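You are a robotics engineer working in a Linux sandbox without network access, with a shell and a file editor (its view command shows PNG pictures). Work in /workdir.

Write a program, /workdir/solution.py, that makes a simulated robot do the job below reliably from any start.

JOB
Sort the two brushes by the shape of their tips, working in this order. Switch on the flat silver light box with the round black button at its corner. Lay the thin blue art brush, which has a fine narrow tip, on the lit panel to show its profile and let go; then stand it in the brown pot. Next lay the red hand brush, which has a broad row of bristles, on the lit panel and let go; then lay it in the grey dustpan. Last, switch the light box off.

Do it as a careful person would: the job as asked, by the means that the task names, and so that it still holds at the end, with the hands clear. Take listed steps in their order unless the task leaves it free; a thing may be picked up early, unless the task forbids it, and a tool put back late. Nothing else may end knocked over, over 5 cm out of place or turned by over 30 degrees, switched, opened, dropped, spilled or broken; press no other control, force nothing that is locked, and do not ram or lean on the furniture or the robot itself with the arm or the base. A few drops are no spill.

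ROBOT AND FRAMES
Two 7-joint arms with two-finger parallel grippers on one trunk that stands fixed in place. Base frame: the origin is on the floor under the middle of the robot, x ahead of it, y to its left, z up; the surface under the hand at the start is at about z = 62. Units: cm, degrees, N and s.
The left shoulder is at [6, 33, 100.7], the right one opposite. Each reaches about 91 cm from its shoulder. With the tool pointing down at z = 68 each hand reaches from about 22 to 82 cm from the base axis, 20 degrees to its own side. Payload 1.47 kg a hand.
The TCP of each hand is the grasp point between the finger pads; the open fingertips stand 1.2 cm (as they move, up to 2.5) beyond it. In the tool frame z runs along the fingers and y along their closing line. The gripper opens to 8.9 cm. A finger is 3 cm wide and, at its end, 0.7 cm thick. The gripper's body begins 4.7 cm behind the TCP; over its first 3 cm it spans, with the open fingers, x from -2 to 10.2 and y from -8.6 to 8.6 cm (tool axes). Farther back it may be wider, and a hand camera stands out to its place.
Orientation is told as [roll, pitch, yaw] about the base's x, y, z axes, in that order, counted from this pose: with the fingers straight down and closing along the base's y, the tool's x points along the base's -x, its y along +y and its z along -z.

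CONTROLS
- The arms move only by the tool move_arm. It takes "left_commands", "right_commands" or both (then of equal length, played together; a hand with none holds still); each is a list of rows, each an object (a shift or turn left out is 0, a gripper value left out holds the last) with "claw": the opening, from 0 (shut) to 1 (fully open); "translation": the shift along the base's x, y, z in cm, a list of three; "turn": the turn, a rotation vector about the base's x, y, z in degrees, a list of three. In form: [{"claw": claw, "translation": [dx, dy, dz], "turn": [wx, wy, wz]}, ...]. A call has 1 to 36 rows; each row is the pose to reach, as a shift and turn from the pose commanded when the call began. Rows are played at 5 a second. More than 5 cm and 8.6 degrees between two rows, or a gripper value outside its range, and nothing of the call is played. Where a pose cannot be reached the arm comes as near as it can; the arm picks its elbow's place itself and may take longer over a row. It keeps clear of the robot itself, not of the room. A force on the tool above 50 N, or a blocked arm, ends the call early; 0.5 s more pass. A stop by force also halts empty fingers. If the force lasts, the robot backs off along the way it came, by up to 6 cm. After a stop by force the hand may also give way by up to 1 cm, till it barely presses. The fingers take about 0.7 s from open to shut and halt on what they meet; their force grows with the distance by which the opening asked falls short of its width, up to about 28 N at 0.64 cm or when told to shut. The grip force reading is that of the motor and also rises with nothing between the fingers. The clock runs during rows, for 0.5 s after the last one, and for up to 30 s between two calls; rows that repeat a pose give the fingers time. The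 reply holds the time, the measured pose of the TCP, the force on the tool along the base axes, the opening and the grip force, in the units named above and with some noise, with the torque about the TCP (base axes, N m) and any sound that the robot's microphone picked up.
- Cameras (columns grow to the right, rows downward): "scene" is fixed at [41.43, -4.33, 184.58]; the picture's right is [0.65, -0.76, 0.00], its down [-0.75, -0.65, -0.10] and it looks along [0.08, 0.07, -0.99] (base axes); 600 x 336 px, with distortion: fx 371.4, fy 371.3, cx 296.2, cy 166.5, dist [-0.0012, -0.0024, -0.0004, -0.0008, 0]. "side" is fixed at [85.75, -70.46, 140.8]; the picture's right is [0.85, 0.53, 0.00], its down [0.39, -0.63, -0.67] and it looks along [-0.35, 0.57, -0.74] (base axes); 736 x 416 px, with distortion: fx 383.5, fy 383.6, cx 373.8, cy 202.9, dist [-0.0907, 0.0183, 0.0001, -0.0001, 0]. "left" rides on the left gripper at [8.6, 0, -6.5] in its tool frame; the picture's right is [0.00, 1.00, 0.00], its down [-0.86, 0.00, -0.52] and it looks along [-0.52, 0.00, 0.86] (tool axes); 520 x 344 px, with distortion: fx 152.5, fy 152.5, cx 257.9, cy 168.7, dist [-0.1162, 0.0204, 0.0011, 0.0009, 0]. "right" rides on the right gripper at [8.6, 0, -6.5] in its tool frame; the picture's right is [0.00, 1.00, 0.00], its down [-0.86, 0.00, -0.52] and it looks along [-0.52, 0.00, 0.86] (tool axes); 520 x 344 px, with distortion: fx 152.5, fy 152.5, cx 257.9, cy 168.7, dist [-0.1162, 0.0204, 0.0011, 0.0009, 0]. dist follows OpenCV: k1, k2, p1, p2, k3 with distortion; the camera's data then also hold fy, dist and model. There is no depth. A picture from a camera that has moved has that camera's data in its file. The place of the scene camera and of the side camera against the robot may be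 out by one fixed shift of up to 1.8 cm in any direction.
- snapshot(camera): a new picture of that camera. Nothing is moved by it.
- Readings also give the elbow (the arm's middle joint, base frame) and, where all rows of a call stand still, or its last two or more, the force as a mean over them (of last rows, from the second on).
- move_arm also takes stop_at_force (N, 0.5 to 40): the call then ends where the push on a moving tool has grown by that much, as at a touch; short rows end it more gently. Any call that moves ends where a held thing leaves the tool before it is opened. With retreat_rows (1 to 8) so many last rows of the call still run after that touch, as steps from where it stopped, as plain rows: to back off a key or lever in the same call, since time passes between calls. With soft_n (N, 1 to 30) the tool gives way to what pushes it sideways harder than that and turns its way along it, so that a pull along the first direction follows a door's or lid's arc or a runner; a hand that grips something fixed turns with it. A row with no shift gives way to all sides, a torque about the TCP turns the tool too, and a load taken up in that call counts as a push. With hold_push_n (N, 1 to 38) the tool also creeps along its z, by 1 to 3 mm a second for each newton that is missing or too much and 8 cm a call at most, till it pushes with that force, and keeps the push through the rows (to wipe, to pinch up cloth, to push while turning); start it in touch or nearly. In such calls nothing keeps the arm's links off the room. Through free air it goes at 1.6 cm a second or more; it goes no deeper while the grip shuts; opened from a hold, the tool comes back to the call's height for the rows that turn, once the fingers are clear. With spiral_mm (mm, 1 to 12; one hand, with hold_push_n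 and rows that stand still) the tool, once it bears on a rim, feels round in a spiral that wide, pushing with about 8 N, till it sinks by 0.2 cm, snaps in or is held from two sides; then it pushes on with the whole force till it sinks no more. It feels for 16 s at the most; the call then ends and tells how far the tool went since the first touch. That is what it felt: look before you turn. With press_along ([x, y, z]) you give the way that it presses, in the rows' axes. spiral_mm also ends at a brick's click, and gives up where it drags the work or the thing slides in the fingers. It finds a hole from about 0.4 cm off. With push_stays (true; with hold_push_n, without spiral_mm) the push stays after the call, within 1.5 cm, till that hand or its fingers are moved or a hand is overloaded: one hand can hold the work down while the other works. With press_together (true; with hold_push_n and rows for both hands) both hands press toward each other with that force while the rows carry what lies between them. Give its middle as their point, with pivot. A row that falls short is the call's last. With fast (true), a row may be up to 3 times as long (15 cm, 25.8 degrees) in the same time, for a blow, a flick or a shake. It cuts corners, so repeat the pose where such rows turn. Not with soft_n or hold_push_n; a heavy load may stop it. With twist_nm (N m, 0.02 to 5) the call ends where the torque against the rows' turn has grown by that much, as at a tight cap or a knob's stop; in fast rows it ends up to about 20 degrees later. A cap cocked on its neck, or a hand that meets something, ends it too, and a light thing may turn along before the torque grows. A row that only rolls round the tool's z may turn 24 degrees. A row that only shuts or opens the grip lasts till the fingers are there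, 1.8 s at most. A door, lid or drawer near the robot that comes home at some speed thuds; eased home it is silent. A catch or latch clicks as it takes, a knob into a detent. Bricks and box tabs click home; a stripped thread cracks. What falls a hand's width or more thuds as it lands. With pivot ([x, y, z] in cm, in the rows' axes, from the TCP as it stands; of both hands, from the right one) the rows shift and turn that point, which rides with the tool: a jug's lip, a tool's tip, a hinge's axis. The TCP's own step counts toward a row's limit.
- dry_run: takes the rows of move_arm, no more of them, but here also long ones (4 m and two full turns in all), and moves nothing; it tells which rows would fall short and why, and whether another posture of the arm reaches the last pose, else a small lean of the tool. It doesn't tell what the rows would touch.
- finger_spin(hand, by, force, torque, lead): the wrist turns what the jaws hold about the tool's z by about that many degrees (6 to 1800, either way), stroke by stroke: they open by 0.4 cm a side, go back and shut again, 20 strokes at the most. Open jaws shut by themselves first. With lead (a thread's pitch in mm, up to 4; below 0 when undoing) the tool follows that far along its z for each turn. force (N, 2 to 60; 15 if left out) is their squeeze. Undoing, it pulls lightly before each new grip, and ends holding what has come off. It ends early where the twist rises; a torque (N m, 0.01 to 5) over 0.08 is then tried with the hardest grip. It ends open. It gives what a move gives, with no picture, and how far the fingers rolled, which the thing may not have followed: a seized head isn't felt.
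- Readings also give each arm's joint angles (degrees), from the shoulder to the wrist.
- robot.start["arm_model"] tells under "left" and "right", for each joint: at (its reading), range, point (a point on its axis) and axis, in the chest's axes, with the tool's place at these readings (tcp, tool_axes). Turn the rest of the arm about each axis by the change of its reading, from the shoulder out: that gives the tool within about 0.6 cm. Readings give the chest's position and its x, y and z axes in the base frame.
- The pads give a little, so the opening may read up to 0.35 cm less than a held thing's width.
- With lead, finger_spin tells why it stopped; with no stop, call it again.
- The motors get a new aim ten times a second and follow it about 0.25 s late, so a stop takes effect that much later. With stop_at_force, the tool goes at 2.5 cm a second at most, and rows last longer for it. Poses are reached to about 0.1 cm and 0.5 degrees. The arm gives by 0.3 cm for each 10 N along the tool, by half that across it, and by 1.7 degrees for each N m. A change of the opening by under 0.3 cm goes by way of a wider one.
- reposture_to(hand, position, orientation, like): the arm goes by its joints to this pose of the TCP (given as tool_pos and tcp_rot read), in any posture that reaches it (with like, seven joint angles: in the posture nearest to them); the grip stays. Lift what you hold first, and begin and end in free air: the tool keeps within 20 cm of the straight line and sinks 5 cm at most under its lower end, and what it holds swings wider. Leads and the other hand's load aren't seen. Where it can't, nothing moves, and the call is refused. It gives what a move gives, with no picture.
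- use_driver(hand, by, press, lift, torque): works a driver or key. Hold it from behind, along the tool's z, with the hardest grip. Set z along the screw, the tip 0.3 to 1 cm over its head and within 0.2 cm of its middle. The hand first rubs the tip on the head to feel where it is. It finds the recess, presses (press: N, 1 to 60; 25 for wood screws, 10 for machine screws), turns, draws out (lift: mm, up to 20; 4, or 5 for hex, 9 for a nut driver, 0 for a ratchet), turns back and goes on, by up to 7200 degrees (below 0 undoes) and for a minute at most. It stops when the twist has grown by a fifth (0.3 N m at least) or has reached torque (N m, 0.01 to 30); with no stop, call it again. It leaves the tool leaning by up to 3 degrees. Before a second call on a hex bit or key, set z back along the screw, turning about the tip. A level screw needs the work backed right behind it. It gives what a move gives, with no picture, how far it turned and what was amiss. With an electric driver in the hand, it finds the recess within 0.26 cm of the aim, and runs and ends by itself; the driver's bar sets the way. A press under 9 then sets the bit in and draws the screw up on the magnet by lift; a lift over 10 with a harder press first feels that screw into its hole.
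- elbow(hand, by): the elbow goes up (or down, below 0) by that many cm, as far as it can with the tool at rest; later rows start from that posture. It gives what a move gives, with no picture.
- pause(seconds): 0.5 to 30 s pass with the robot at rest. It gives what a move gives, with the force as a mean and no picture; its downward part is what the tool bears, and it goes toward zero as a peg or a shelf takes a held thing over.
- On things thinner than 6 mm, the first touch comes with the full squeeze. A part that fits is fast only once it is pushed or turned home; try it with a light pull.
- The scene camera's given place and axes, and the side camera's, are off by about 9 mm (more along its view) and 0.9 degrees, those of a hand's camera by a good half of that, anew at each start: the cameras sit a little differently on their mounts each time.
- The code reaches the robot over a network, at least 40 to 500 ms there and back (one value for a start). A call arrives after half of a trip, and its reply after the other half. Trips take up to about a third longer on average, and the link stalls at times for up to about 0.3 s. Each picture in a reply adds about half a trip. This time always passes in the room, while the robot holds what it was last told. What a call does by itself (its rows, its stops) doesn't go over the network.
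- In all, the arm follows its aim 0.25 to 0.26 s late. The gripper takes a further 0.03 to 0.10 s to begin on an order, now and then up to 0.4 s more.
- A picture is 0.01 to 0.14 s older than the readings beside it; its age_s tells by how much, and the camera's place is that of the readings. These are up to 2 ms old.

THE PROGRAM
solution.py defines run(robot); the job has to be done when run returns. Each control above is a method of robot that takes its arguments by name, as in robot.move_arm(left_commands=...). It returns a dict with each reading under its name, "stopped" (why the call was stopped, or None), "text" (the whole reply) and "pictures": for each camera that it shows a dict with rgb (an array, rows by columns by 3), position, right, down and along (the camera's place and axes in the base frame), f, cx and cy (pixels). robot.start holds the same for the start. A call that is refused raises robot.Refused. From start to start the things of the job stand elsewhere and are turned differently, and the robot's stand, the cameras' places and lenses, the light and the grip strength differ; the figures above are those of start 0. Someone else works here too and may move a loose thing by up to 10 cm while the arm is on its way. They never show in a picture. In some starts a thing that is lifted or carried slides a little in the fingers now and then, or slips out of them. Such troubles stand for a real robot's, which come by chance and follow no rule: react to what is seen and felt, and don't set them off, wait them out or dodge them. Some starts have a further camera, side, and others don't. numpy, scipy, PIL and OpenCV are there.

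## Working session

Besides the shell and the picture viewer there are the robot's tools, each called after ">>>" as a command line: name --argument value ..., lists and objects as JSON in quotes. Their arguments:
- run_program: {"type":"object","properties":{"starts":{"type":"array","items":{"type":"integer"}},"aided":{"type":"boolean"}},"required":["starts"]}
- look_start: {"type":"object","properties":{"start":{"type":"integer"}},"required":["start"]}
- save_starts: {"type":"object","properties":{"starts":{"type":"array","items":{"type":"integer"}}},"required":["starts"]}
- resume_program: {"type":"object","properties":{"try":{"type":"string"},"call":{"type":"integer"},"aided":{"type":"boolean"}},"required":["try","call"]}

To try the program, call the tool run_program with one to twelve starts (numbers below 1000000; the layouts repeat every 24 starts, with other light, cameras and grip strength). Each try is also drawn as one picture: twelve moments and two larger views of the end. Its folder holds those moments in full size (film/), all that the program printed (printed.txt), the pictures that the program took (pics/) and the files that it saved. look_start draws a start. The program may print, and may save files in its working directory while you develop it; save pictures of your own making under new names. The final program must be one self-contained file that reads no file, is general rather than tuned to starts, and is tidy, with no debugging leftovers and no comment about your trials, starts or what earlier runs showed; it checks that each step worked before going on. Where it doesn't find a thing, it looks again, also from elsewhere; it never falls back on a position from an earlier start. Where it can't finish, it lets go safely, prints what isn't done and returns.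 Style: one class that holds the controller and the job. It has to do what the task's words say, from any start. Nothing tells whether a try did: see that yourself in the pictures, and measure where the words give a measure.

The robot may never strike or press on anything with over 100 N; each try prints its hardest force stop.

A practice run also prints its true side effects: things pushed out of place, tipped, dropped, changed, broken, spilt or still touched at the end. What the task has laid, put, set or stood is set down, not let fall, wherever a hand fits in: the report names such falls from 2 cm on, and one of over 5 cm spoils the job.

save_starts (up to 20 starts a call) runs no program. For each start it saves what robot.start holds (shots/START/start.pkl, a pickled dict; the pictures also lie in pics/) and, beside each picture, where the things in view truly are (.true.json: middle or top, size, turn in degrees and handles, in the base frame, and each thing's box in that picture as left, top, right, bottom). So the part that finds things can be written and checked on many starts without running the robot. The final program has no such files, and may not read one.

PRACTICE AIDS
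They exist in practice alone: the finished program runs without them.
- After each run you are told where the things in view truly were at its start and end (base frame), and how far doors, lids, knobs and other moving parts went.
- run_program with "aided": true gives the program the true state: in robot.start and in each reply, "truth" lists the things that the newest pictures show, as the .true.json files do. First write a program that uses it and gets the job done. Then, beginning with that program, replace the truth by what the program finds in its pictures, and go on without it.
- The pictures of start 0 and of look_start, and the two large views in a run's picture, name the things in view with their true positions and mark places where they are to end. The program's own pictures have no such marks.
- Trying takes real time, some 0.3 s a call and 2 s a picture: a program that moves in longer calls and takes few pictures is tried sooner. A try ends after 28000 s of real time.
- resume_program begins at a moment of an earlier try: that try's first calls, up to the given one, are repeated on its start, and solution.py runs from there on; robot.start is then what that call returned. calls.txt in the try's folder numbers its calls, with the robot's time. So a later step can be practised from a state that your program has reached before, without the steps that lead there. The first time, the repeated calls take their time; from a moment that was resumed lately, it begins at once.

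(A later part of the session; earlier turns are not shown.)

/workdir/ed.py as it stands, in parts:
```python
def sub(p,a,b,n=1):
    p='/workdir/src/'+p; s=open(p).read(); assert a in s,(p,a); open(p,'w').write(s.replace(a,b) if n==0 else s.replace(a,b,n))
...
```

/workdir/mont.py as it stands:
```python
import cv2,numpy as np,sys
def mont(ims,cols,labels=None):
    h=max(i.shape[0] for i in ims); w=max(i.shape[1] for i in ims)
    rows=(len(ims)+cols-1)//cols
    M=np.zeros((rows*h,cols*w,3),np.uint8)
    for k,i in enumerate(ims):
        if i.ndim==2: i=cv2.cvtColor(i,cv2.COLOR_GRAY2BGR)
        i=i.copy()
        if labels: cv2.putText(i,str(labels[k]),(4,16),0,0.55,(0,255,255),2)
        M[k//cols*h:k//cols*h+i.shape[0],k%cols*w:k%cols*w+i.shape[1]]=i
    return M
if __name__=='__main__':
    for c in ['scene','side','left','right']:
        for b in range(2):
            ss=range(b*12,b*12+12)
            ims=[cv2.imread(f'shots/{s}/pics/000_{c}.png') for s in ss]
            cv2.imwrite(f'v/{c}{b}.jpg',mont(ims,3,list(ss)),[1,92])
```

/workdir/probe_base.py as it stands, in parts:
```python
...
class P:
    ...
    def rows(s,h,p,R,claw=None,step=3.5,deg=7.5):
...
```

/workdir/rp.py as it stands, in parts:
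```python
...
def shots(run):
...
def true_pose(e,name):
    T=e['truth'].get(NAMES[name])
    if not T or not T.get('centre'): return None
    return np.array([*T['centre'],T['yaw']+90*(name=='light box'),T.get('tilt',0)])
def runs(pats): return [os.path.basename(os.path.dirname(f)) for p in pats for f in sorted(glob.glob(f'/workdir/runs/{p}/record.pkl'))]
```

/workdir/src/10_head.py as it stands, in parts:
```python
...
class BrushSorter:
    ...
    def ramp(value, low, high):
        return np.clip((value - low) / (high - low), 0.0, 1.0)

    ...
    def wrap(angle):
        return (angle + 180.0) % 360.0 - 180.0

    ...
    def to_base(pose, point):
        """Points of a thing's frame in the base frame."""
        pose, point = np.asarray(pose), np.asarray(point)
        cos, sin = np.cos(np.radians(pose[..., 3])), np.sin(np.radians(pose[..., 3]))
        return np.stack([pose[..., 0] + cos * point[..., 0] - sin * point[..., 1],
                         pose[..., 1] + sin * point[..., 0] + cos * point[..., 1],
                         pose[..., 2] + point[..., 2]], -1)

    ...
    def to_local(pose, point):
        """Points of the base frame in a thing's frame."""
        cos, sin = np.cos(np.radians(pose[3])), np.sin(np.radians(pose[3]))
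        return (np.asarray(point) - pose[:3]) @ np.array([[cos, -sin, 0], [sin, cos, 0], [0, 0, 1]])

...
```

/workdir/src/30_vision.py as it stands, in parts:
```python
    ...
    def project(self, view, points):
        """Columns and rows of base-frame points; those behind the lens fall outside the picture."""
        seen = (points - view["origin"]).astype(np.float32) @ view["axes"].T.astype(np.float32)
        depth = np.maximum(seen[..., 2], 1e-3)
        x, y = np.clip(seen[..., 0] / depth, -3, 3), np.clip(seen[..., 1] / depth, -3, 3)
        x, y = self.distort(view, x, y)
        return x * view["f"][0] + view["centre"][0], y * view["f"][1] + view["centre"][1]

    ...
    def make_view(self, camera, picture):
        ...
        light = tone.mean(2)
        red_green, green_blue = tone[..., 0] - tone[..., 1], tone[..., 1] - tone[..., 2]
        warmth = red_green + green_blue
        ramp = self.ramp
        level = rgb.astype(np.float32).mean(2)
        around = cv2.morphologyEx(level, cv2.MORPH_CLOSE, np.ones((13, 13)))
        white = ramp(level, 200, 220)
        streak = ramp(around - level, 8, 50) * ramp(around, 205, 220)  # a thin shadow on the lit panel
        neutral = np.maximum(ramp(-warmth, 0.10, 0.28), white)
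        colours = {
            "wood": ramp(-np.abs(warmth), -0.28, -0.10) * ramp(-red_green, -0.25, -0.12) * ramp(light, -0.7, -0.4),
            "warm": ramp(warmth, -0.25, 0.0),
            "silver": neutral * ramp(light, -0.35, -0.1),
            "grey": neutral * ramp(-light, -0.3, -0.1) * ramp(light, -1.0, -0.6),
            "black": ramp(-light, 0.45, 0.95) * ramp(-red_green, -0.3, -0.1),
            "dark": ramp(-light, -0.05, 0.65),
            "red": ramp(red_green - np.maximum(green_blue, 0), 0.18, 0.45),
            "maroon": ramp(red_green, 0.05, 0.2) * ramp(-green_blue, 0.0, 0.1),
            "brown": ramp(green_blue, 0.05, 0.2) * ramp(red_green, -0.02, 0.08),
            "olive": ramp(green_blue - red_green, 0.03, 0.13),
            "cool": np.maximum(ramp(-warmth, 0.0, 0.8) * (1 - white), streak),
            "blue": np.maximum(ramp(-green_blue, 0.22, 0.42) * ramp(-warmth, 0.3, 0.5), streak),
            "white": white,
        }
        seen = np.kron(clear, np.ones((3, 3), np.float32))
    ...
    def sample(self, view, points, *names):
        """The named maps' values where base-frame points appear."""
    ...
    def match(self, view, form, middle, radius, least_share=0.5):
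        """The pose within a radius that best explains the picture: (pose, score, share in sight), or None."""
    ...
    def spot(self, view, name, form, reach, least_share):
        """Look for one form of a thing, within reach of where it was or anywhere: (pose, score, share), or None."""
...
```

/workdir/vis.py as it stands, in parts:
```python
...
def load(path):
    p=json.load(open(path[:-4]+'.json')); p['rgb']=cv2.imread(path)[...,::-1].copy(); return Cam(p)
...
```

```bash
cd /workdir && ls runs | tail -40; cat sb.sh lg.py mm.py tp.py rp.py ed.py; python3 lg.py 016_start23 68-100 x | cut -c1-260
```

```text
010_start2
010_start3
011_start2
012_start0
012_start2
013_start10
013_start11
013_start12
013_start13
013_start14
013_start15
013_start4
013_start5
013_start6
013_start7
013_start8
013_start9
014_start10
014_start11
014_start12
014_start13
014_start14
014_start16
014_start4
014_start5
014_start6
014_start7
014_start8
014_start9
015_start8
016_start10
016_start17
016_start18
016_start19
016_start2
016_start20
016_start21
016_start22
016_start23
016_start3
for d in runs/$1_*; do echo "${d#runs/}: $(awk '/^#/{n=$1} /Setback|Not done|job is done|Trace/{print n" "$0}' $d/printed.txt | sed 's/Setback: //' | uniq -c -f1 | tr -s ' ' | cut -c1-110 | tr '\n' ';')"; done
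import sys,re
for d in sys.argv[1].split(','):
    lo,hi=(map(int,sys.argv[2].split('-')) if len(sys.argv)>2 else (0,999)); n=0
    for l in open(f'runs/{d}/printed.txt'):
        m=re.match(r'#(\d+)',l)
        if m: n=int(m[1])
        if lo<=n<=hi and not (len(sys.argv)>3 and re.match(r'   (pot|dustpan|hand brush|art brush|light box):',l)): print(l.rstrip().replace('the force on the tool changed by as much as was asked;','').replace('np.float64','')[:210])
# montage by run:call
import sys; from rp import *; from mont import mont
ims=[];labs=[]
for a in sys.argv[2:]:
    run,calls=a.split(':'); calls=[int(c) for c in calls.split(',')]
    for e in shots(run):
        if e['call'] in calls: ims.append(cv2.resize(cv2.imread(e['file']),(520,344))); labs.append(f"{run[4:]} #{e['call']} {e['camera']}")
cv2.imwrite('v/a.jpg',mont(ims,int(sys.argv[1]),labs),[1,88])
# offline planning test with true poses
import sys,time,pickle,glob,types,numpy as np
from vis import truth
src=''.join(open(f).read() for f in sorted(glob.glob('src/*.py')))
M=types.ModuleType('m'); exec(src,M.__dict__)
from tv import R,true_poses
np.set_printoptions(precision=1,suppress=True,linewidth=220)
def setup(s):
    st=pickle.load(open(f'shots/{s}/start.pkl','rb')); B=M.BrushSorter(R(st)); P=true_poses({**truth(s+24),**truth(s)})
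    B.things.update(P); bx=P['light box']; B.things['desk']=B.compose(bx,[1,-3,0,0]); B.things['lamp']=B.compose(bx,[-2,25,37,0]); B.solids['lamp']=(5.0,[(0,0,1,0,0,9,8)])
    return B
def put(B,h,pose):
    pose=B.wound(h,pose); q=B.posture(h,pose[None])[0][0]
    B.readings[h+'_joint angles']=q; B.readings[h+'_tool_pos']=pose[:3]; B.readings[h+'_tcp_rot']=[0,-pose[4],pose[3]]
if __name__=='__main__':
  for s in map(int,sys.argv[1:]):
    B=setup(s); t=time.time(); out=[]
    for h in M.HANDS: put(B,h,B.rest_pose(h))
    for name,target in (('art brush','light box'),('art brush','pot'),('hand brush','light box'),('hand brush','dustpan')):
        c,h,g=B.plan_grasp(name,target); pk=B.compose(B.things[name],g); B.readings[h+'_width']=M.JAWS[name]
        try:
            r1=B.route(h,B.backed_off(pk,12)); put(B,h,pk+[0,0,4,0,0]); B.holder,B.held,B.grasp=h,name,g
            c2,e=B.plan_ending(target); r2=B.route(h,e+[0,0,11,0,0])
        except RuntimeError as x: out.append(f'FAIL {x}'); break
        ang=e[3]-g[3]; new=np.array([0,0,0,ang]); new[:3]=e[:3]-B.to_base(new,g[:3])
        out.append(f'{h[0]} {c:.1f} t{g[4]:.0f}')
        B.things[name]=new; B.holder=B.held=None
        if target=='pot': B.things[name]=B.things['pot']; B.form[name]='standing brush'
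        put(B,h,B.rest_pose(h))
    print(s,' | '.join(out),'  %.1fs'%(time.time()-t))
# replay harness: recorded snapshots with the state at that moment
import sys,glob,pickle,json,types,copy,os,numpy as np,cv2
src=''.join(open(f).read() for f in sorted(glob.glob('/workdir/src/*.py')))
M=types.ModuleType('m'); exec(src,M.__dict__)
np.set_printoptions(precision=1,suppress=True,linewidth=220)
NAMES={"art brush":"art brush","hand brush":"hand brush","pot":"brush water pot","dustpan":"dustpan","light box":"light box"}
class R:
    Refused=KeyError
    def __init__(s,st): s.start=st
def pic(f):
    j=json.load(open(f[:-4]+'.json')); j['rgb']=cv2.imread(f)[...,::-1].copy(); return j
def shots(run):
    rec=pickle.load(open(f'/workdir/runs/{run}/record.pkl','rb'))
    fs=[f for f in sorted(glob.glob(f'/workdir/runs/{run}/pics/*.png')) if not os.path.basename(f).startswith('000_')]
    B0=M.BrushSorter(R(rec['start']))
    for k in ('scene','left','right'): B0.make_view(k,pic(f'/workdir/runs/{run}/pics/000_{k}.png'))
    for f,e in zip(fs,rec['log']):
        e['file']=f; e['run']=run
        def make(e=e,f=f):
            B=copy.copy(B0); B.rays=B0.rays; B.readings=dict(e['readings'])
            for k,v in copy.deepcopy(e['state']).items():
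                if k=='solids': v={**v,**M.SOLIDS}
                k=='wood' or setattr(B,k,v)
            p=pic(f); return B,B.make_view(e['camera'],p),p
        e['make']=make
        yield e
def true_pose(e,name):
    T=e['truth'].get(NAMES[name])
    if not T or not T.get('centre'): return None
    return np.array([*T['centre'],T['yaw']+90*(name=='light box'),T.get('tilt',0)])
def runs(pats): return [os.path.basename(os.path.dirname(f)) for p in pats for f in sorted(glob.glob(f'/workdir/runs/{p}/record.pkl'))]
def sub(p,a,b,n=1):
    p='/workdir/src/'+p; s=open(p).read(); assert a in s,(p,a); open(p,'w').write(s.replace(a,b) if n==0 else s.replace(a,b,n))
def between(p,a,b,new):
    p='/workdir/src/'+p; s=open(p).read(); i=s.index(a); j=s.index(b,i) if b else len(s); open(p,'w').write(s[:i]+new+s[j:])
#68 move l t170 p[37.02, 33.55, 109.63] r[-0.1, 0.2, 29.0] F[-0.8, -0.1, 0.2] w8.89 q[35, -37, -25, 124, -14, 90, -136]
#69 move r t174 p[65.16, 2.55, 82.39] r[0.3, 14.9, -90.0] F[-0.3, 0.3, 0.6] w6.39 q[20, 48, 11, 74, 7, 52, -67]
#70 snap right
   plan_grasp ['hand brush', 'dustpan'] -> ((3.747124434668084), 'right', array([  3.6,   0. ,   6.5,   0. , -15. ]))  (0.6s)
#71 move r t178 p[64.83, 0.69, 82.19] r[0.2, 14.8, -90.0] F[0.6, 0.8, 0.1] w6.39 q[18, 46, 11, 78, 7, 50, -68]
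#72 snap right
   plan_grasp ['hand brush', 'dustpan'] -> ((3.840466005211353), 'right', array([  3.6,   0. ,   6.5,   0. , -15. ]))  (0.6s)
#73 move r t182 p[64.8, 2.56, 82.26] r[0.2, 14.8, -90.0] F[0.7, -0.4, 0.5] w6.39 q[20, 47, 11, 75, 6, 51, -67]
#74 snap right
   plan_grasp ['hand brush', 'dustpan'] -> ((3.746387579254454), 'right', array([  3.6,   0. ,   6.5,   0. , -15. ]))  (0.6s)
#75 move r t186 p[64.84, 0.64, 82.33] r[0.2, 14.8, -90.0] F[0.2, -0.4, 0.2] w6.39 q[18, 45, 11, 78, 7, 50, -68]
#76 snap right
Setback: the hand brush was not seen to lie still
   plan_grasp ['hand brush', 'dustpan'] -> ((3.8457879167784808), 'right', array([  3.6,   0. ,   6.5,   0. , -15. ]))  (0.6s)
   plan_grasp ['hand brush', 'dustpan'] -> ((3.8457879167784808), 'right', array([  3.6,   0. ,   6.5,   0. , -15. ]))  (0.6s)
#77 move r t191 p[64.98, 2.6, 82.32] r[0.2, 14.8, -90.0] F[-0.5, -0.4, -0.2] w6.39 q[20, 48, 11, 75, 6, 51, -67]
#78 snap right
   plan_grasp ['hand brush', 'dustpan'] -> ((3.7458042735233), 'right', array([  3.6,   0. ,   6.5,   0. , -15. ]))  (0.6s)
#79 move r t195 p[64.84, 0.79, 82.28] r[0.2, 14.8, -90.0] F[-0.2, 0.5, 0.0] w6.39 q[18, 46, 11, 78, 7, 50, -68]
#80 snap right
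   plan_grasp ['hand brush', 'dustpan'] -> ((3.8437674308031573), 'right', array([  3.6,   0. ,   6.5,   0. , -15. ]))  (0.6s)
#81 move r t199 p[64.91, 2.67, 82.3] r[0.2, 14.8, -90.0] F[1.1, 0.1, -0.2] w6.39 q[20, 48, 11, 75, 6, 51, -66]
#82 snap right
   plan_grasp ['hand brush', 'dustpan'] -> ((3.7495720941585735), 'right', array([  3.6,   0. ,   6.5,   0. , -15. ]))  (0.6s)
#83 move r t203 p[64.84, 0.76, 82.3] r[0.2, 14.8, -90.0] F[-0.2, -0.6, -0.1] w6.39 q[18, 46, 12, 78, 7, 50, -68]
#84 snap right
Setback: the hand brush was not seen to lie still
   plan_grasp ['hand brush', 'dustpan'] -> ((3.8482603867594793), 'right', array([  3.6,   0. ,   6.5,   0. , -15. ]))  (0.6s)
   plan_grasp ['hand brush', 'dustpan'] -> ((3.8482603867594793), 'right', array([  3.6,   0. ,   6.5,   0. , -15. ]))  (0.6s)
#85 move r t207 p[64.92, 2.7, 82.25] r[0.2, 14.8, -90.0] F[-0.4, -0.5, 0.0] w6.39 q[20, 48, 11, 75, 6, 51, -66]
#86 snap right
   plan_grasp ['hand brush', 'dustpan'] -> ((3.749037836678462), 'right', array([  3.6,   0. ,   6.5,   0. , -15. ]))  (0.6s)
#87 move r t211 p[64.84, 0.69, 82.28] r[0.2, 14.9, -90.0] F[0.1, 1.0, -0.8] w6.39 q[18, 46, 12, 78, 6, 50, -68]
#88 snap right
   plan_grasp ['hand brush', 'dustpan'] -> ((3.8446423438828585), 'right', array([  3.6,   0. ,   6.5,   0. , -15. ]))  (0.6s)
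#89 move r t215 p[64.87, 2.63, 82.17] r[0.2, 14.8, -90.0] F[-0.3, -0.1, 0.0] w6.39 q[20, 48, 12, 75, 6, 51, -66]
#90 snap right
   plan_grasp ['hand brush', 'dustpan'] -> ((3.747275544438428), 'right', array([  3.6,   0. ,   6.5,   0. , -15. ]))  (0.6s)
#91 move r t219 p[64.79, 0.73, 82.27] r[0.2, 14.8, -89.9] F[-0.7, -0.2, -1.2] w6.39 q[18, 45, 12, 79, 6, 50, -68]
#92 snap right
Setback: the hand brush was not seen to lie still
   plan_grasp ['hand brush', 'dustpan'] -> ((3.8408302088122173), 'right', array([  3.6,   0. ,   6.5,   0. , -15. ]))  (0.6s)
   plan_grasp ['hand brush', 'dustpan'] -> ((3.8408302088122173), 'right', array([  3.6,   0. ,   6.5,   0. , -15. ]))  (0.6s)
#93 move r t223 p[64.85, 2.5, 82.2] r[0.2, 14.8, -90.0] F[-0.4, 0.3, 0.4] w6.39 q[20, 47, 12, 75, 6, 51, -66]
#94 snap right
   plan_grasp ['hand brush', 'dustpan'] -> ((3.744901063932127), 'right', array([  3.6,   0. ,   6.5,   0. , -15. ]))  (0.6s)
#95 move r t227 p[64.81, 0.64, 82.27] r[0.2, 14.8, -90.0] F[-0.5, -0.2, 0.5] w6.39 q[18, 45, 12, 79, 6, 50, -68]
#96 snap right
   plan_grasp ['hand brush', 'dustpan'] -> ((3.8371954581584067), 'right', array([  3.6,   0. ,   6.5,   0. , -15. ]))  (0.6s)
#97 move r t231 p[64.86, 2.49, 82.37] r[0.2, 14.8, -89.9] F[-0.3, -0.5, -0.3] w6.39 q[19, 47, 12, 75, 6, 51, -66]
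#98 snap right
   plan_grasp ['hand brush', 'dustpan'] -> ((3.7462753456196807), 'right', array([  3.6,   0. ,   6.5,   0. , -15. ]))  (0.6s)
#99 move r t235 p[64.79, 0.66, 82.3] r[0.2, 14.9, -90.0] F[0.0, 0.8, 0.4] w6.39 q[18, 45, 12, 79, 6, 50, -68]
#100 snap right
Setback: the hand brush was not seen to lie still
   plan_grasp ['hand brush', 'dustpan'] -> ((3.8410416650219377), 'right', array([  3.6,   0. ,   6.5,   0. , -15. ]))  (0.6s)
   plan_grasp ['hand brush', 'dustpan'] -> ((3.8410416650219377), 'right', array([  3.6,   0. ,   6.5,   0. , -15. ]))  (0.6s)
```

```bash
cd /workdir && python3 lg.py 016_start23 56-76 | cut -c1-220; python3 mm.py 2 016_start23:66,67,70,72,74; ls runs/016_start23/pics | tail -50 | head -20
```

```text
#56 move l t138 p[46.23, 0.11, 80.3] r[-0.1, 0.0, 89.8] F[0.1, -0.7, 0.3] w6.42 q[60, 24, -21, 116, 13, 42, -60]
#57 snap left
   pot: True [45.9 51.5 62.   0. ]  d0.7 sc [(0.61, 1.0)] err [ 0.  -0.6] -0 tilt 0
   dustpan: False [ 63.3 -33.8  62.    0.8]  d3.0 sc [0]
   hand brush: True [ 46.1   3.   62.  269.8]  d0.7 sc [(1.0, 1.0)] err [ 0.1 -0.1] -0 tilt 0
#58 move l t141 p[46.12, 0.03, 77.23] r[-0.1, 0.0, 89.9] F[0.1, 0.5, -0.3] w6.42 q[58, 28, -19, 117, 14, 38, -61]
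#59 move l t146 p[46.07, 0.06, 68.27] r[-0.1, 0.0, 89.8] F[-0.1, -0.6, -0.2] w6.42 q[55, 40, -14, 115, 20, 28, -65]
#60 snap left
   between_fingers ['left', 'hand brush'] -> True  (0.0s)
#61 move l t148 p[46.08, 0.07, 68.27] r[-0.1, 0.0, 89.8] F[0.1, 1.1, -1.1] w3.59 q[55, 40, -14, 115, 20, 28, -65]
#62 move l t150 p[46.0, 0.13, 72.29] r[-0.1, 0.0, 89.9] F[-0.4, -0.3, -2.6] w3.59 q[56, 34, -17, 117, 18, 32, -63]
   out_of_balance ['left'] -> False  (0.0s)
   plan_ending ['light box'] -> ((3.9738657186422244), array([ 65.3,   6. ,  70.4, 450. ,   0. ]))  (1.0s)
#63 move l t154 p[65.3, 6.1, 78.41] r[-0.1, 0.0, 89.9] F[-0.7, 0.4, -1.1] w3.59 q[38, 49, -19, 78, 17, 56, -75]
#64 move l t159 p[65.16, 5.96, 70.48] r[0.0, 0.0, 89.8] F[1.3, 0.0, -2.8] w3.59 q[36, 57, -16, 77, 18, 48, -75] stopped in row 21 (left hand):  the commanded pose now l
   set_down [] -> 0.05413598157041122  (0.0s)
#65 move l t161 p[65.21, 6.03, 70.5] r[-0.2, 0.0, 89.8] F[0.7, 0.5, 0.2] w6.41 q[36, 57, -16, 77, 18, 48, -75]
#66 move l t163 p[65.22, 6.1, 82.5] r[-0.2, 0.0, 89.8] F[-0.1, -0.1, -0.3] w6.41 q[37, 45, -18, 77, 14, 60, -73]
#67 snap left
   pot: False [45.9 51.5 62.   0. ]  d0.7 sc [0]
   dustpan: False [ 63.3 -33.8  62.    0.8]  d3.0 sc [0]
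   hand brush: True [ 65.3   9.2  64.2 269.9]  d0.7 sc [(0.83, 1.0), 0, 0] err [0.1 0.2] -0 tilt 0
   light box: True [71.7 10.1 62.  -1.1]  d1.1 sc [(0.64, 0.85), (0.8, 0.9)] err [-0.3  0.1] -1 tilt 0
   plan_grasp ['hand brush', 'dustpan'] -> ((3.859643268656611), 'right', array([  3.6,   0. ,   6.5,   0. , -15. ]))  (0.6s)
   plan_grasp ['hand brush', 'dustpan'] -> ((3.859643268656611), 'right', array([  3.6,   0. ,   6.5,   0. , -15. ]))  (0.6s)
#68 move l t170 p[37.02, 33.55, 109.63] r[-0.1, 0.2, 29.0] F[-0.8, -0.1, 0.2] w8.89 q[35, -37, -25, 124, -14, 90, -136]
#69 move r t174 p[65.16, 2.55, 82.39] r[0.3, 14.9, -90.0] F[-0.3, 0.3, 0.6] w6.39 q[20, 48, 11, 74, 7, 52, -67]
#70 snap right
   pot: False [45.9 51.5 62.   0. ]  d0.7 sc [0]
   dustpan: False [ 63.3 -33.8  62.    0.8]  d3.0 sc [0]
   hand brush: True [ 65.    7.4  64.2 269.9]  d0.7 sc [(0.69, 1.0), 0, 0] err [-0.2 -1.6] -0 tilt 0
   plan_grasp ['hand brush', 'dustpan'] -> ((3.747124434668084), 'right', array([  3.6,   0. ,   6.5,   0. , -15. ]))  (0.6s)
#71 move r t178 p[64.83, 0.69, 82.19] r[0.2, 14.8, -90.0] F[0.6, 0.8, 0.1] w6.39 q[18, 46, 11, 78, 7, 50, -68]
#72 snap right
   pot: False [45.9 51.5 62.   0. ]  d0.7 sc [0]
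   dustpan: False [ 63.3 -33.8  62.    0.8]  d3.0 sc [0]
   hand brush: True [ 65.    9.3  64.2 269.9]  d1.1 sc [(0.72, 0.88), 0, 0] err [-0.2  0.3] -0 tilt 0
   plan_grasp ['hand brush', 'dustpan'] -> ((3.840466005211353), 'right', array([  3.6,   0. ,   6.5,   0. , -15. ]))  (0.6s)
#73 move r t182 p[64.8, 2.56, 82.26] r[0.2, 14.8, -90.0] F[0.7, -0.4, 0.5] w6.39 q[20, 47, 11, 75, 6, 51, -67]
#74 snap right
   pot: False [45.9 51.5 62.   0. ]  d0.7 sc [0]
   dustpan: False [ 63.3 -33.8  62.    0.8]  d3.0 sc [0]
   hand brush: True [ 65.    7.4  64.2 269.9]  d0.7 sc [(0.7, 1.0), 0, 0] err [-0.2 -1.6] -0 tilt 0
   plan_grasp ['hand brush', 'dustpan'] -> ((3.746387579254454), 'right', array([  3.6,   0. ,   6.5,   0. , -15. ]))  (0.6s)
#75 move r t186 p[64.84, 0.64, 82.33] r[0.2, 14.8, -90.0] F[0.2, -0.4, 0.2] w6.39 q[18, 45, 11, 78, 7, 50, -68]
#76 snap right
   pot: False [45.9 51.5 62.   0. ]  d0.7 sc [0]
   dustpan: False [ 63.3 -33.8  62.    0.8]  d3.0 sc [0]
   hand brush: True [ 65.    9.4  64.2 269.9]  d1.1 sc [(0.71, 0.88), 0, 0] err [-0.2  0.4] -0 tilt 0
Setback: the hand brush was not seen to lie still
   plan_grasp ['hand brush', 'dustpan'] -> ((3.8457879167784808), 'right', array([  3.6,   0. ,   6.5,   0. , -15. ]))  (0.6s)
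   plan_grasp ['hand brush', 'dustpan'] -> ((3.8457879167784808), 'right', array([  3.6,   0. ,   6.5,   0. , -15. ]))  (0.6s)
094_right.json
094_right.png
096_right.json
096_right.png
099_right.json
099_right.png
101_right.json
101_right.png
103_right.json
103_right.png
106_right.json
106_right.png
108_right.json
108_right.png
110_right.json
110_right.png
113_right.json
113_right.png
115_right.json
115_right.png
```

View /workdir/v/a.jpg

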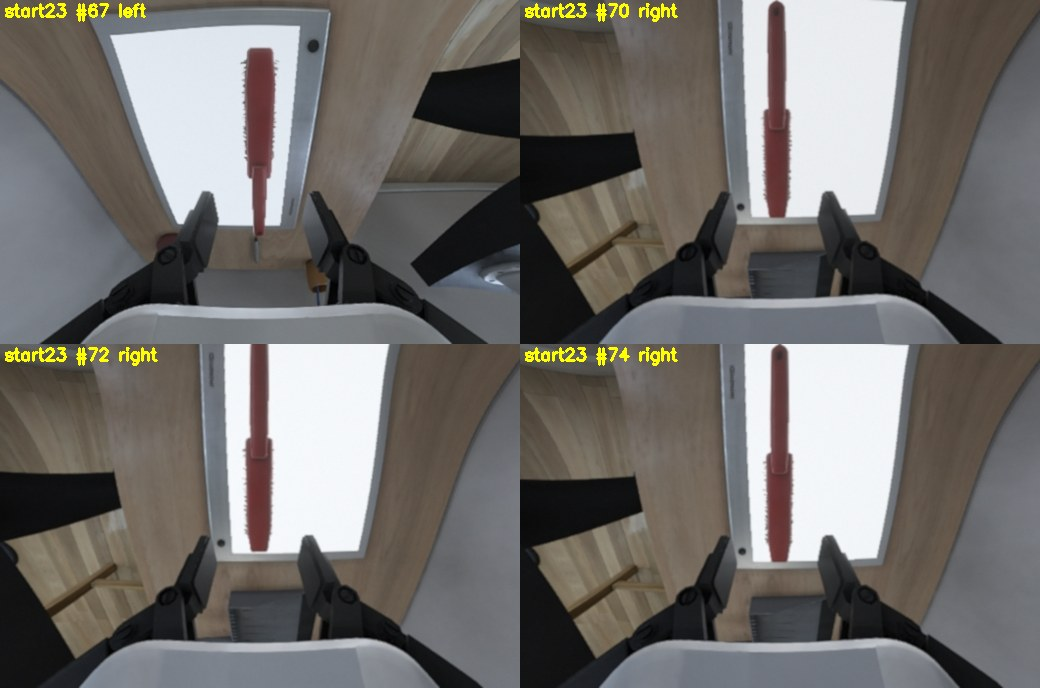

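```bash
cd /workdir && cat > /tmp/a.py <<'E'
import sys; sys.path.insert(0,'/workdir')
from rp import *
from mont import mont
ims=[];labs=[]
for e in shots('016_start23'):
    if e['call'] in (67,70,72):
        B,v,p=e['make']()
        T=true_pose(e,'hand brush'); print(e['call'],T, B.wood)
        hit=B.match(v,'hand brush',B.things['hand brush'],13,0.45); print(hit)
        tp=np.array([T[0],T[1],64.2,T[3]])
        im=cv2.resize(p['rgb'][...,::-1].copy(),None,fx=2,fy=2)
        m=cv2.resize(cv2.cvtColor(((v['maps']['red']+1)*127).astype(np.uint8),cv2.COLOR_GRAY2BGR),None,fx=2,fy=2)
        for c,w,pts in B.shapes['hand brush'][-1]:
            print('  ',c,w,[round(float(B.sample(v,B.to_base(q,pts),c).mean()),2) for q in (tp,hit[0])])
            for x,y in zip(*B.project(v,B.to_base(tp,pts))):
                for I in (im,m): cv2.circle(I,(int(2*x+1),int(2*y+1)),2,(0,255,0) if w>0 else (255,0,0),-1)
        ims+= [im[:500,370:670],m[:500,370:670]]
cv2.imwrite('/workdir/v/a.jpg',np.hstack(ims))
E
python3 /tmp/a.py
```

```text
67 [ 65.2   9.   68.1 -90.    0. ] {'scene': array([5. , 4.9, 4.7], dtype=float32), 'left': array([4.6, 4.5, 4.4], dtype=float32), 'right': array([4.9, 4.8, 4.6], dtype=float32)}
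(array([ 65.3,   9.2,  64.2, 269.9]), 0.8326199054718018, 1.0)
   red 3 [0.8, 0.82]
   red 2 [0.38, 0.45]
   red -2 [-1.0, -1.0]
   red -2 [-1.0, -1.0]
   red 1 [0.6, 0.63]
   red -1 [-1.0, -1.0]
   wood -1 [-1.0, -1.0]
70 [ 65.2   9.   68.1 -90.    0. ] {'scene': array([5. , 4.9, 4.7], dtype=float32), 'left': array([4.6, 4.5, 4.4], dtype=float32), 'right': array([4.6, 4.5, 4.3], dtype=float32)}
(array([ 65. ,   7.4,  64.2, 269.9]), 0.6916996240615845, 1.0)
   red 3 [0.7, 0.69]
   red 2 [-0.03, 0.3]
   red -2 [-1.0, -1.0]
   red -2 [-1.0, -1.0]
   red 1 [0.05, -0.36]
   red -1 [-0.5, -1.0]
   wood -1 [-1.0, -1.0]
72 [ 65.2   9.   68.1 -90.    0. ] {'scene': array([5. , 4.9, 4.7], dtype=float32), 'left': array([4.6, 4.5, 4.4], dtype=float32), 'right': array([4.6, 4.5, 4.4], dtype=float32)}
(array([ 65. ,   9.3,  64.2, 269.9]), 0.7193477153778076, 0.875)
   red 3 [0.7, 0.82]
   red 2 [0.14, 0.21]
   red -2 [-1.0, -1.0]
   red -2 [-0.88, -0.88]
   red 1 [0.35, 0.5]
   red -1 [-0.5, -0.5]
   wood -1 [-1.0, -1.0]
```

View /workdir/v/a.jpg

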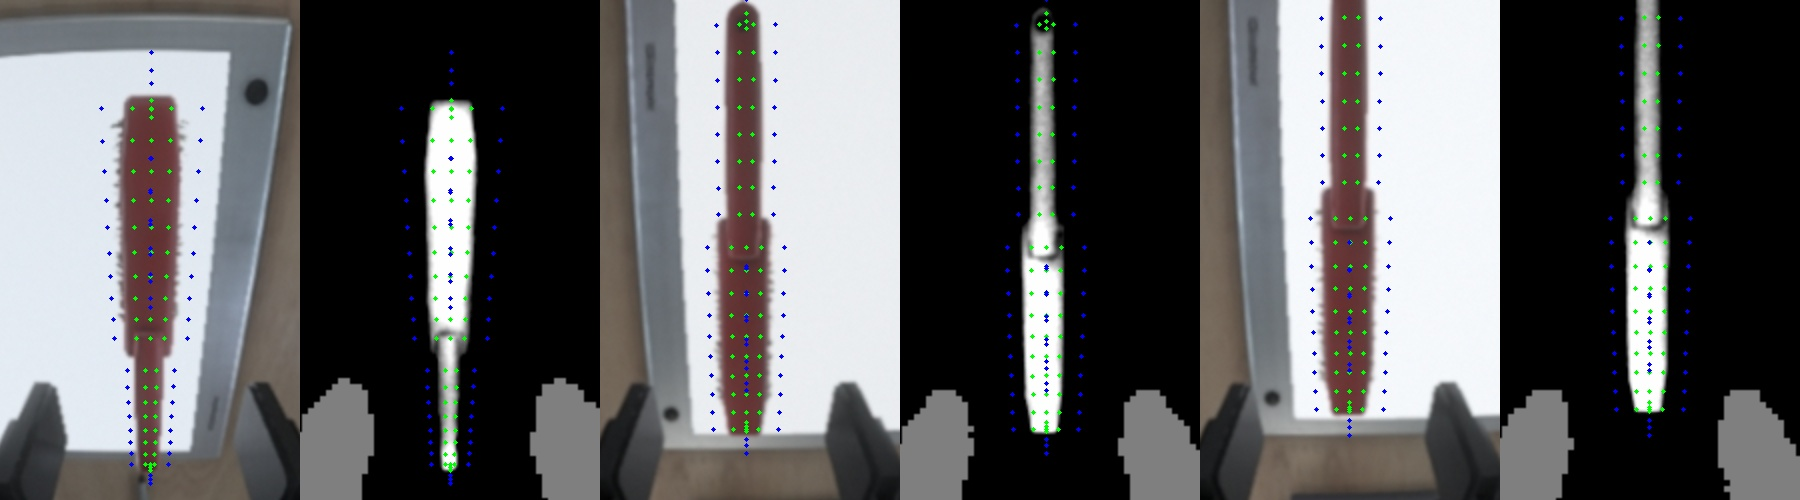

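```bash
cd /workdir && cat > ec.py <<'E'
# errors of close looks on recorded runs: ec.py name 'glob' ...
import sys; from rp import *
name=sys.argv[1]; rows=[]
for run in runs(sys.argv[2:]):
    for e in shots(run):
        if 'close_look' not in e['why'] or e['state']['held']==name: continue
        T=true_pose(e,name)
        if T is None or name not in e['state']['things'] or T[4]>10: continue
        o=np.array(e['readings'][e['camera']+'_tool_pos'])
        if np.linalg.norm(o[:2]-T[:2])>9: continue
        B,v,p=e['make'](); B.doubt[name]=np.inf
        h=B.spot(v,name,name,13,0.45)
        if not h: print(run,e['call'],'none'); continue
        tp=np.array([T[0],T[1],h[0][2],T[3]]); err=B.to_local(tp,h[0][:3])
        rows.append((run,e['call'],err[0],err[1],B.wrap(h[0][3]-T[3]),h[1],h[2],h[0][2]>63))
for lit in (0,1):
    A=np.array([r[2:7] for r in rows if r[7]==lit])
    if len(A): print('lit',lit,len(A),'mean',A.mean(0).round(2).tolist(),'sd',A.std(0).round(2).tolist(),'min score/share',(A[:,3]/A[:,4]).min().round(2))
for r in rows:
    if abs(r[2])>0.8 or abs(r[3])>0.5 or abs(r[4])>3: print(r[:2],np.round(r[2:],2).tolist())
E
time python3 ec.py 'hand brush' '014_*' '016_*' 2>&1 | tail -40
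```

```text
lit 0 37 mean [0.34, 0.06, -0.14, 0.94, 0.98] sd [0.3, 0.19, 0.52, 0.06, 0.04] min score/share 0.82
lit 1 58 mean [0.25, -0.09, -0.11, 0.78, 0.96] sd [0.71, 0.17, 0.34, 0.08, 0.06] min score/share 0.69
('014_start12', 79) [1.31, 0.02, -0.95, 0.89, 0.93, 0.0]
('014_start13', 56) [0.23, 0.56, 0.04, 0.96, 1.0, 0.0]
('014_start13', 84) [1.01, 0.39, -0.18, 0.91, 1.0, 0.0]
('016_start21', 77) [0.87, 0.2, -0.9, 0.93, 0.94, 0.0]
('016_start23', 70) [1.58, -0.24, -0.07, 0.69, 1.0, 1.0]
('016_start23', 74) [1.6, -0.22, -0.11, 0.7, 1.0, 1.0]
('016_start23', 78) [1.59, -0.23, -0.16, 0.69, 1.0, 1.0]
('016_start23', 82) [1.56, -0.21, -0.03, 0.7, 1.0, 1.0]
('016_start23', 86) [1.56, -0.21, -0.05, 0.69, 1.0, 1.0]
('016_start23', 90) [1.57, -0.21, -0.13, 0.7, 1.0, 1.0]
('016_start23', 94) [1.63, -0.22, -0.14, 0.69, 1.0, 1.0]
('016_start23', 98) [1.6, -0.22, -0.11, 0.69, 1.0, 1.0]
('016_start23', 102) [1.63, -0.21, -0.16, 0.69, 1.0, 1.0]
('016_start23', 106) [1.57, -0.23, -0.12, 0.69, 1.0, 1.0]
('016_start23', 110) [1.57, -0.25, -0.16, 0.69, 1.0, 1.0]
('016_start23', 114) [1.64, -0.24, -0.11, 0.7, 1.0, 1.0]
real	0m26.558s
user	0m26.418s
sys	0m2.032s
```

```bash
cd /workdir && python3 - <<'E'
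from ed import *
sub('30_vision.py','''        neutral = np.maximum''','''        glare = ramp(cv2.blur(white, (45, 45)), 0.0, 0.4)  # which washes colours out
        neutral = np.maximum''')
sub('30_vision.py','ramp(red_green - np.maximum(green_blue, 0), 0.18, 0.45)','ramp((red_green - np.maximum(green_blue, 0)) * (1 + glare), 0.18, 0.45)')
E
python3 ec.py 'hand brush' '014_*' '016_*' 2>&1 | tail -40;  python3 ec.py 'art brush' '014_*' '016_*' 2>&1 | tail -40
```

```text
lit 0 37 mean [0.32, 0.06, -0.13, 0.96, 0.98] sd [0.3, 0.19, 0.51, 0.05, 0.04] min score/share 0.94
lit 1 58 mean [-0.04, -0.09, 0.06, 0.93, 0.95] sd [0.23, 0.17, 0.43, 0.05, 0.05] min score/share 0.93
('014_start12', 79) [1.31, 0.02, -0.95, 0.89, 0.93, 0.0]
('014_start13', 56) [0.22, 0.56, 0.04, 0.96, 1.0, 0.0]
('016_start21', 77) [0.87, 0.2, -0.9, 0.93, 0.94, 0.0]
lit 0 22 mean [0.22, 0.02, -0.26, 0.86, 1.0] sd [0.15, 0.19, 0.44, 0.12, 0.0] min score/share 0.63
lit 1 39 mean [0.21, 0.02, -0.49, 0.98, 1.0] sd [0.15, 0.21, 1.48, 0.01, 0.0] min score/share 0.96
```

```bash
cd /workdir && python3 lg.py 016_start2 0-200 x | cut -c1-200 | head -90
```

```text
#1 snap scene
#2 snap left
#3 snap right
#4 move l t8 p[44.21, 16.35, 112.67] r[0.1, -27.9, -3.1] F[0.1, 0.1, 0.2] w8.88 q[9, -33, 15, 130, -2, 56, -159]
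#5 repo r t11 p[56.99, -32.68, 96.71] r[0.1, 0.0, 0.1] F[0.4, 0.3, -0.5] w8.87 q[-33, 9, 35, 108, -6, 65, -176]
#6 move r t16 p[44.87, -17.74, 112.56] r[0.0, -28.0, 0.9] F[-0.7, -0.1, 0.5] w8.87 q[-6, -35, 24, 130, 7, 56, -166]
#7 snap scene
#8 snap left
#9 snap right
   find_lamp [] -> True [74.3 24.8 99.3  0. ] (0.0s)
#10 move l t23 p[36.96, 32.48, 109.63] r[-0.1, 0.0, 27.0] F[-0.1, -0.4, -0.6] w8.88 q[-4, -32, 3, 125, 2, 87, -154]
#11 move r t27 p[58.97, -16.15, 84.9] r[-0.1, 0.0, -15.1] F[-0.4, -0.2, 0.0] w0.02 q[-13, 28, 35, 105, -20, 53, -134]
#12 snap right
   glow [] -> 1.0556362867355347  (0.0s)
#13 move r t30 p[62.6, -16.51, 69.61] r[-0.1, -0.1, -15.1] F[0.1, 0.5, 0.0] w0.02 q[-6, 50, 25, 96, -30, 41, -130]
#14 move r t34 p[62.86, -16.57, 66.67] r[-0.1, -0.2, -15.1] F[1.4, -0.5, 2.0] w0.02 q[-5, 54, 24, 94, -32, 39, -129] stopped in row 12 (right hand):  the commanded pose now  heard: click
#15 move r t36 p[62.21, -16.49, 85.05] r[0.0, 0.1, -15.1] F[-0.1, -0.3, -0.8] w0.02 q[-12, 34, 34, 96, -22, 56, -135]
#16 snap right
   glow [] -> 1.8628506660461426  (0.0s)
   plan_grasp ['art brush', 'light box'] -> ((9.630450976422411), 'right', array([ -2.5,  -0. ,   2.6, 180. ,   0. ]))  (1.5s)
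#17 move r t42 p[50.21, 17.15, 76.6] r[0.2, 0.0, -109.5] F[0.0, 0.6, -0.4] w2.99 q[39, 54, 15, 71, -15, 57, -14]
#18 snap right
#19 move r t45 p[50.25, 17.76, 73.57] r[0.1, 0.0, -109.9] F[-0.3, -1.0, 0.2] w2.99 q[40, 58, 14, 69, -15, 55, -14]
#20 move r t50 p[50.19, 17.73, 64.52] r[0.1, 0.0, -109.9] F[0.2, -0.2, 1.1] w2.99 q[41, 69, 13, 64, -16, 48, -14] stopped in row 23 (right hand):  the commanded pose now
#21 snap right
   between_fingers ['right', 'art brush'] -> True  (0.1s)
#22 move r t52 p[50.18, 17.75, 64.54] r[0.1, 0.0, -109.9] F[0.6, 0.1, 0.4] w0.72 q[41, 69, 13, 64, -16, 48, -14]
#23 move r t54 p[50.2, 17.84, 68.58] r[0.1, 0.0, -109.9] F[-0.2, 0.2, -0.5] w0.72 q[41, 64, 13, 66, -16, 51, -14]
   plan_ending ['light box'] -> ((9.242626386527903), array([ 67.6,  -5.7,  66.8, 269.5,   0. ]))  (0.6s)
#24 move r t60 p[67.73, -5.75, 74.67] r[-0.2, -0.1, -90.9] F[0.7, -1.0, -0.4] w0.72 q[14, 58, 16, 67, -17, 57, -57]
#25 move r t64 p[67.76, -5.62, 66.72] r[-0.2, 0.0, -90.9] F[0.6, -0.2, 0.8] w0.72 q[15, 67, 15, 64, -18, 51, -57] stopped in row 21 (right hand):  the commanded pose now
   set_down [] -> -0.08156905204343445  (0.0s)
#26 move r t66 p[67.73, -5.72, 66.73] r[-0.2, 0.0, -90.4] F[0.7, -0.3, 0.5] w3.05 q[15, 67, 15, 64, -18, 51, -58]
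#27 move r t69 p[67.48, -5.69, 78.74] r[0.1, 0.1, -90.0] F[0.2, 0.2, -0.4] w3.05 q[13, 54, 17, 69, -16, 60, -58]
#28 snap right
   plan_grasp ['art brush', 'pot'] -> ((12.267778421106652), 'left', array([  1.4,   0. ,   2.9,   0. , -22. ]))  (0.2s)
   plan_grasp ['art brush', 'pot'] -> ((12.267778421106652), 'left', array([  1.4,   0. ,   2.9,   0. , -22. ]))  (0.2s)
#29 move r t74 p[36.88, -33.42, 109.75] r[0.4, 0.1, -28.6] F[-0.3, 0.1, -0.2] w8.9 q[-12, -33, 8, 125, 4, 88, -157]
Setback: no clear way for the left hand
   plan_grasp ['art brush', 'pot'] -> ((12.267778421106652), 'left', array([  1.4,   0. ,   2.9,   0. , -22. ]))  (0.2s)
   plan_grasp ['art brush', 'pot'] -> ((12.267778421106652), 'left', array([  1.4,   0. ,   2.9,   0. , -22. ]))  (0.2s)
Setback: no clear way for the left hand
   plan_grasp ['art brush', 'pot'] -> ((12.267778421106652), 'left', array([  1.4,   0. ,   2.9,   0. , -22. ]))  (0.2s)
   plan_grasp ['art brush', 'pot'] -> ((12.267778421106652), 'left', array([  1.4,   0. ,   2.9,   0. , -22. ]))  (0.2s)
Setback: no clear way for the left hand
   plan_grasp ['art brush', 'pot'] -> ((12.267778421106652), 'left', array([  1.4,   0. ,   2.9,   0. , -22. ]))  (0.2s)
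   plan_grasp ['art brush', 'pot'] -> ((12.267778421106652), 'left', array([  1.4,   0. ,   2.9,   0. , -22. ]))  (0.2s)
Setback: no clear way for the left hand
   plan_grasp ['art brush', 'pot'] -> ((12.267778421106652), 'left', array([  1.4,   0. ,   2.9,   0. , -22. ]))  (0.2s)
   plan_grasp ['art brush', 'pot'] -> ((12.267778421106652), 'left', array([  1.4,   0. ,   2.9,   0. , -22. ]))  (0.2s)
Setback: no clear way for the left hand
   plan_grasp ['art brush', 'pot'] -> ((12.267778421106652), 'left', array([  1.4,   0. ,   2.9,   0. , -22. ]))  (0.2s)
   plan_grasp ['art brush', 'pot'] -> ((12.267778421106652), 'left', array([  1.4,   0. ,   2.9,   0. , -22. ]))  (0.2s)
Setback: no clear way for the left hand
#30 move r t81 p[62.36, -16.75, 84.87] r[0.3, 0.3, -44.6] F[0.2, 0.7, 0.3] w0.0 q[-1, 31, 21, 97, -12, 54, -112]
#31 snap right
   glow [] -> 1.9787441492080688  (0.0s)
#32 move r t84 p[62.45, -16.36, 69.8] r[0.3, 0.3, -44.6] F[0.4, 0.4, -0.3] w0.0 q[2, 47, 16, 97, -19, 38, -107]
#33 move r t87 p[62.64, -16.37, 66.65] r[0.3, 0.3, -44.6] F[-0.7, 0.4, 1.5] w0.0 q[3, 52, 15, 95, -20, 36, -107] stopped in row 12 (right hand):  the commanded pose now  heard: click
#34 move r t89 p[62.64, -16.33, 84.8] r[0.1, -0.1, -45.1] F[-0.4, 0.2, 0.2] w0.0 q[-1, 32, 21, 96, -14, 55, -110]
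#35 snap right
   glow [] -> 1.0341333150863647  (0.0s)
#36 move r t94 p[36.86, -33.6, 109.49] r[-0.1, -0.1, -29.0] F[0.5, 0.3, -0.8] w8.85 q[-7, -33, 4, 126, 2, 87, -155]
Not done: stand the art brush in the pot; lay the hand brush on the lit panel; lay the hand brush in the dustpan
.
.
.
```

```bash
cd /workdir && ls runs/016_start2 runs/016_start2/film; python3 - <<'E'
import pickle,numpy as np
np.set_printoptions(precision=1,suppress=True)
r=pickle.load(open('runs/016_start2/record.pkl','rb'))
print(r['log'][-1]['state']['things'])
for h in ('left','right'): print(h, r['start']['arm_model'][h]['range'])
E
```

```text
runs/016_start2:
calls.txt
film
film.png
pics
printed.txt
record.pkl
solution.py

runs/016_start2/film:
00_0s.png
01_0s.png
02_16s.png
03_16s.png
04_30s.png
05_36s.png
06_50s.png
07_60s.png
08_74s.png
09_81s.png
10_94s.png
11_94s.png
{'robot': array([0., 0., 0., 0.]), 'light box': array([77.3,  0.1, 62. , -0.9]), 'desk': array([ 76.2,  -2.7,  62. , 359.1]), 'pot': array([57.6, 43. , 62. ,  0. ]), 'dustpan': array([ 60. , -41.5,  62. , 352.7]), 'hand brush': array([ 51.3,  -6.8,  62. , 271. ]), 'art brush': array([67.8, -2.8, 64.2, 86.8]), 'lamp': array([74.3, 24.8, 99.3,  0. ])}
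left [[-175.0, 175.0], [-116.0, 118.0], [-175.0, 175.0], [-3.0, 181.0], [-175.0, 175.0], [-95.0, 178.0], [-175.0, 175.0]]
right [[-175.0, 175.0], [-116.0, 118.0], [-175.0, 175.0], [-3.0, 181.0], [-175.0, 175.0], [-95.0, 178.0], [-175.0, 175.0]]
```

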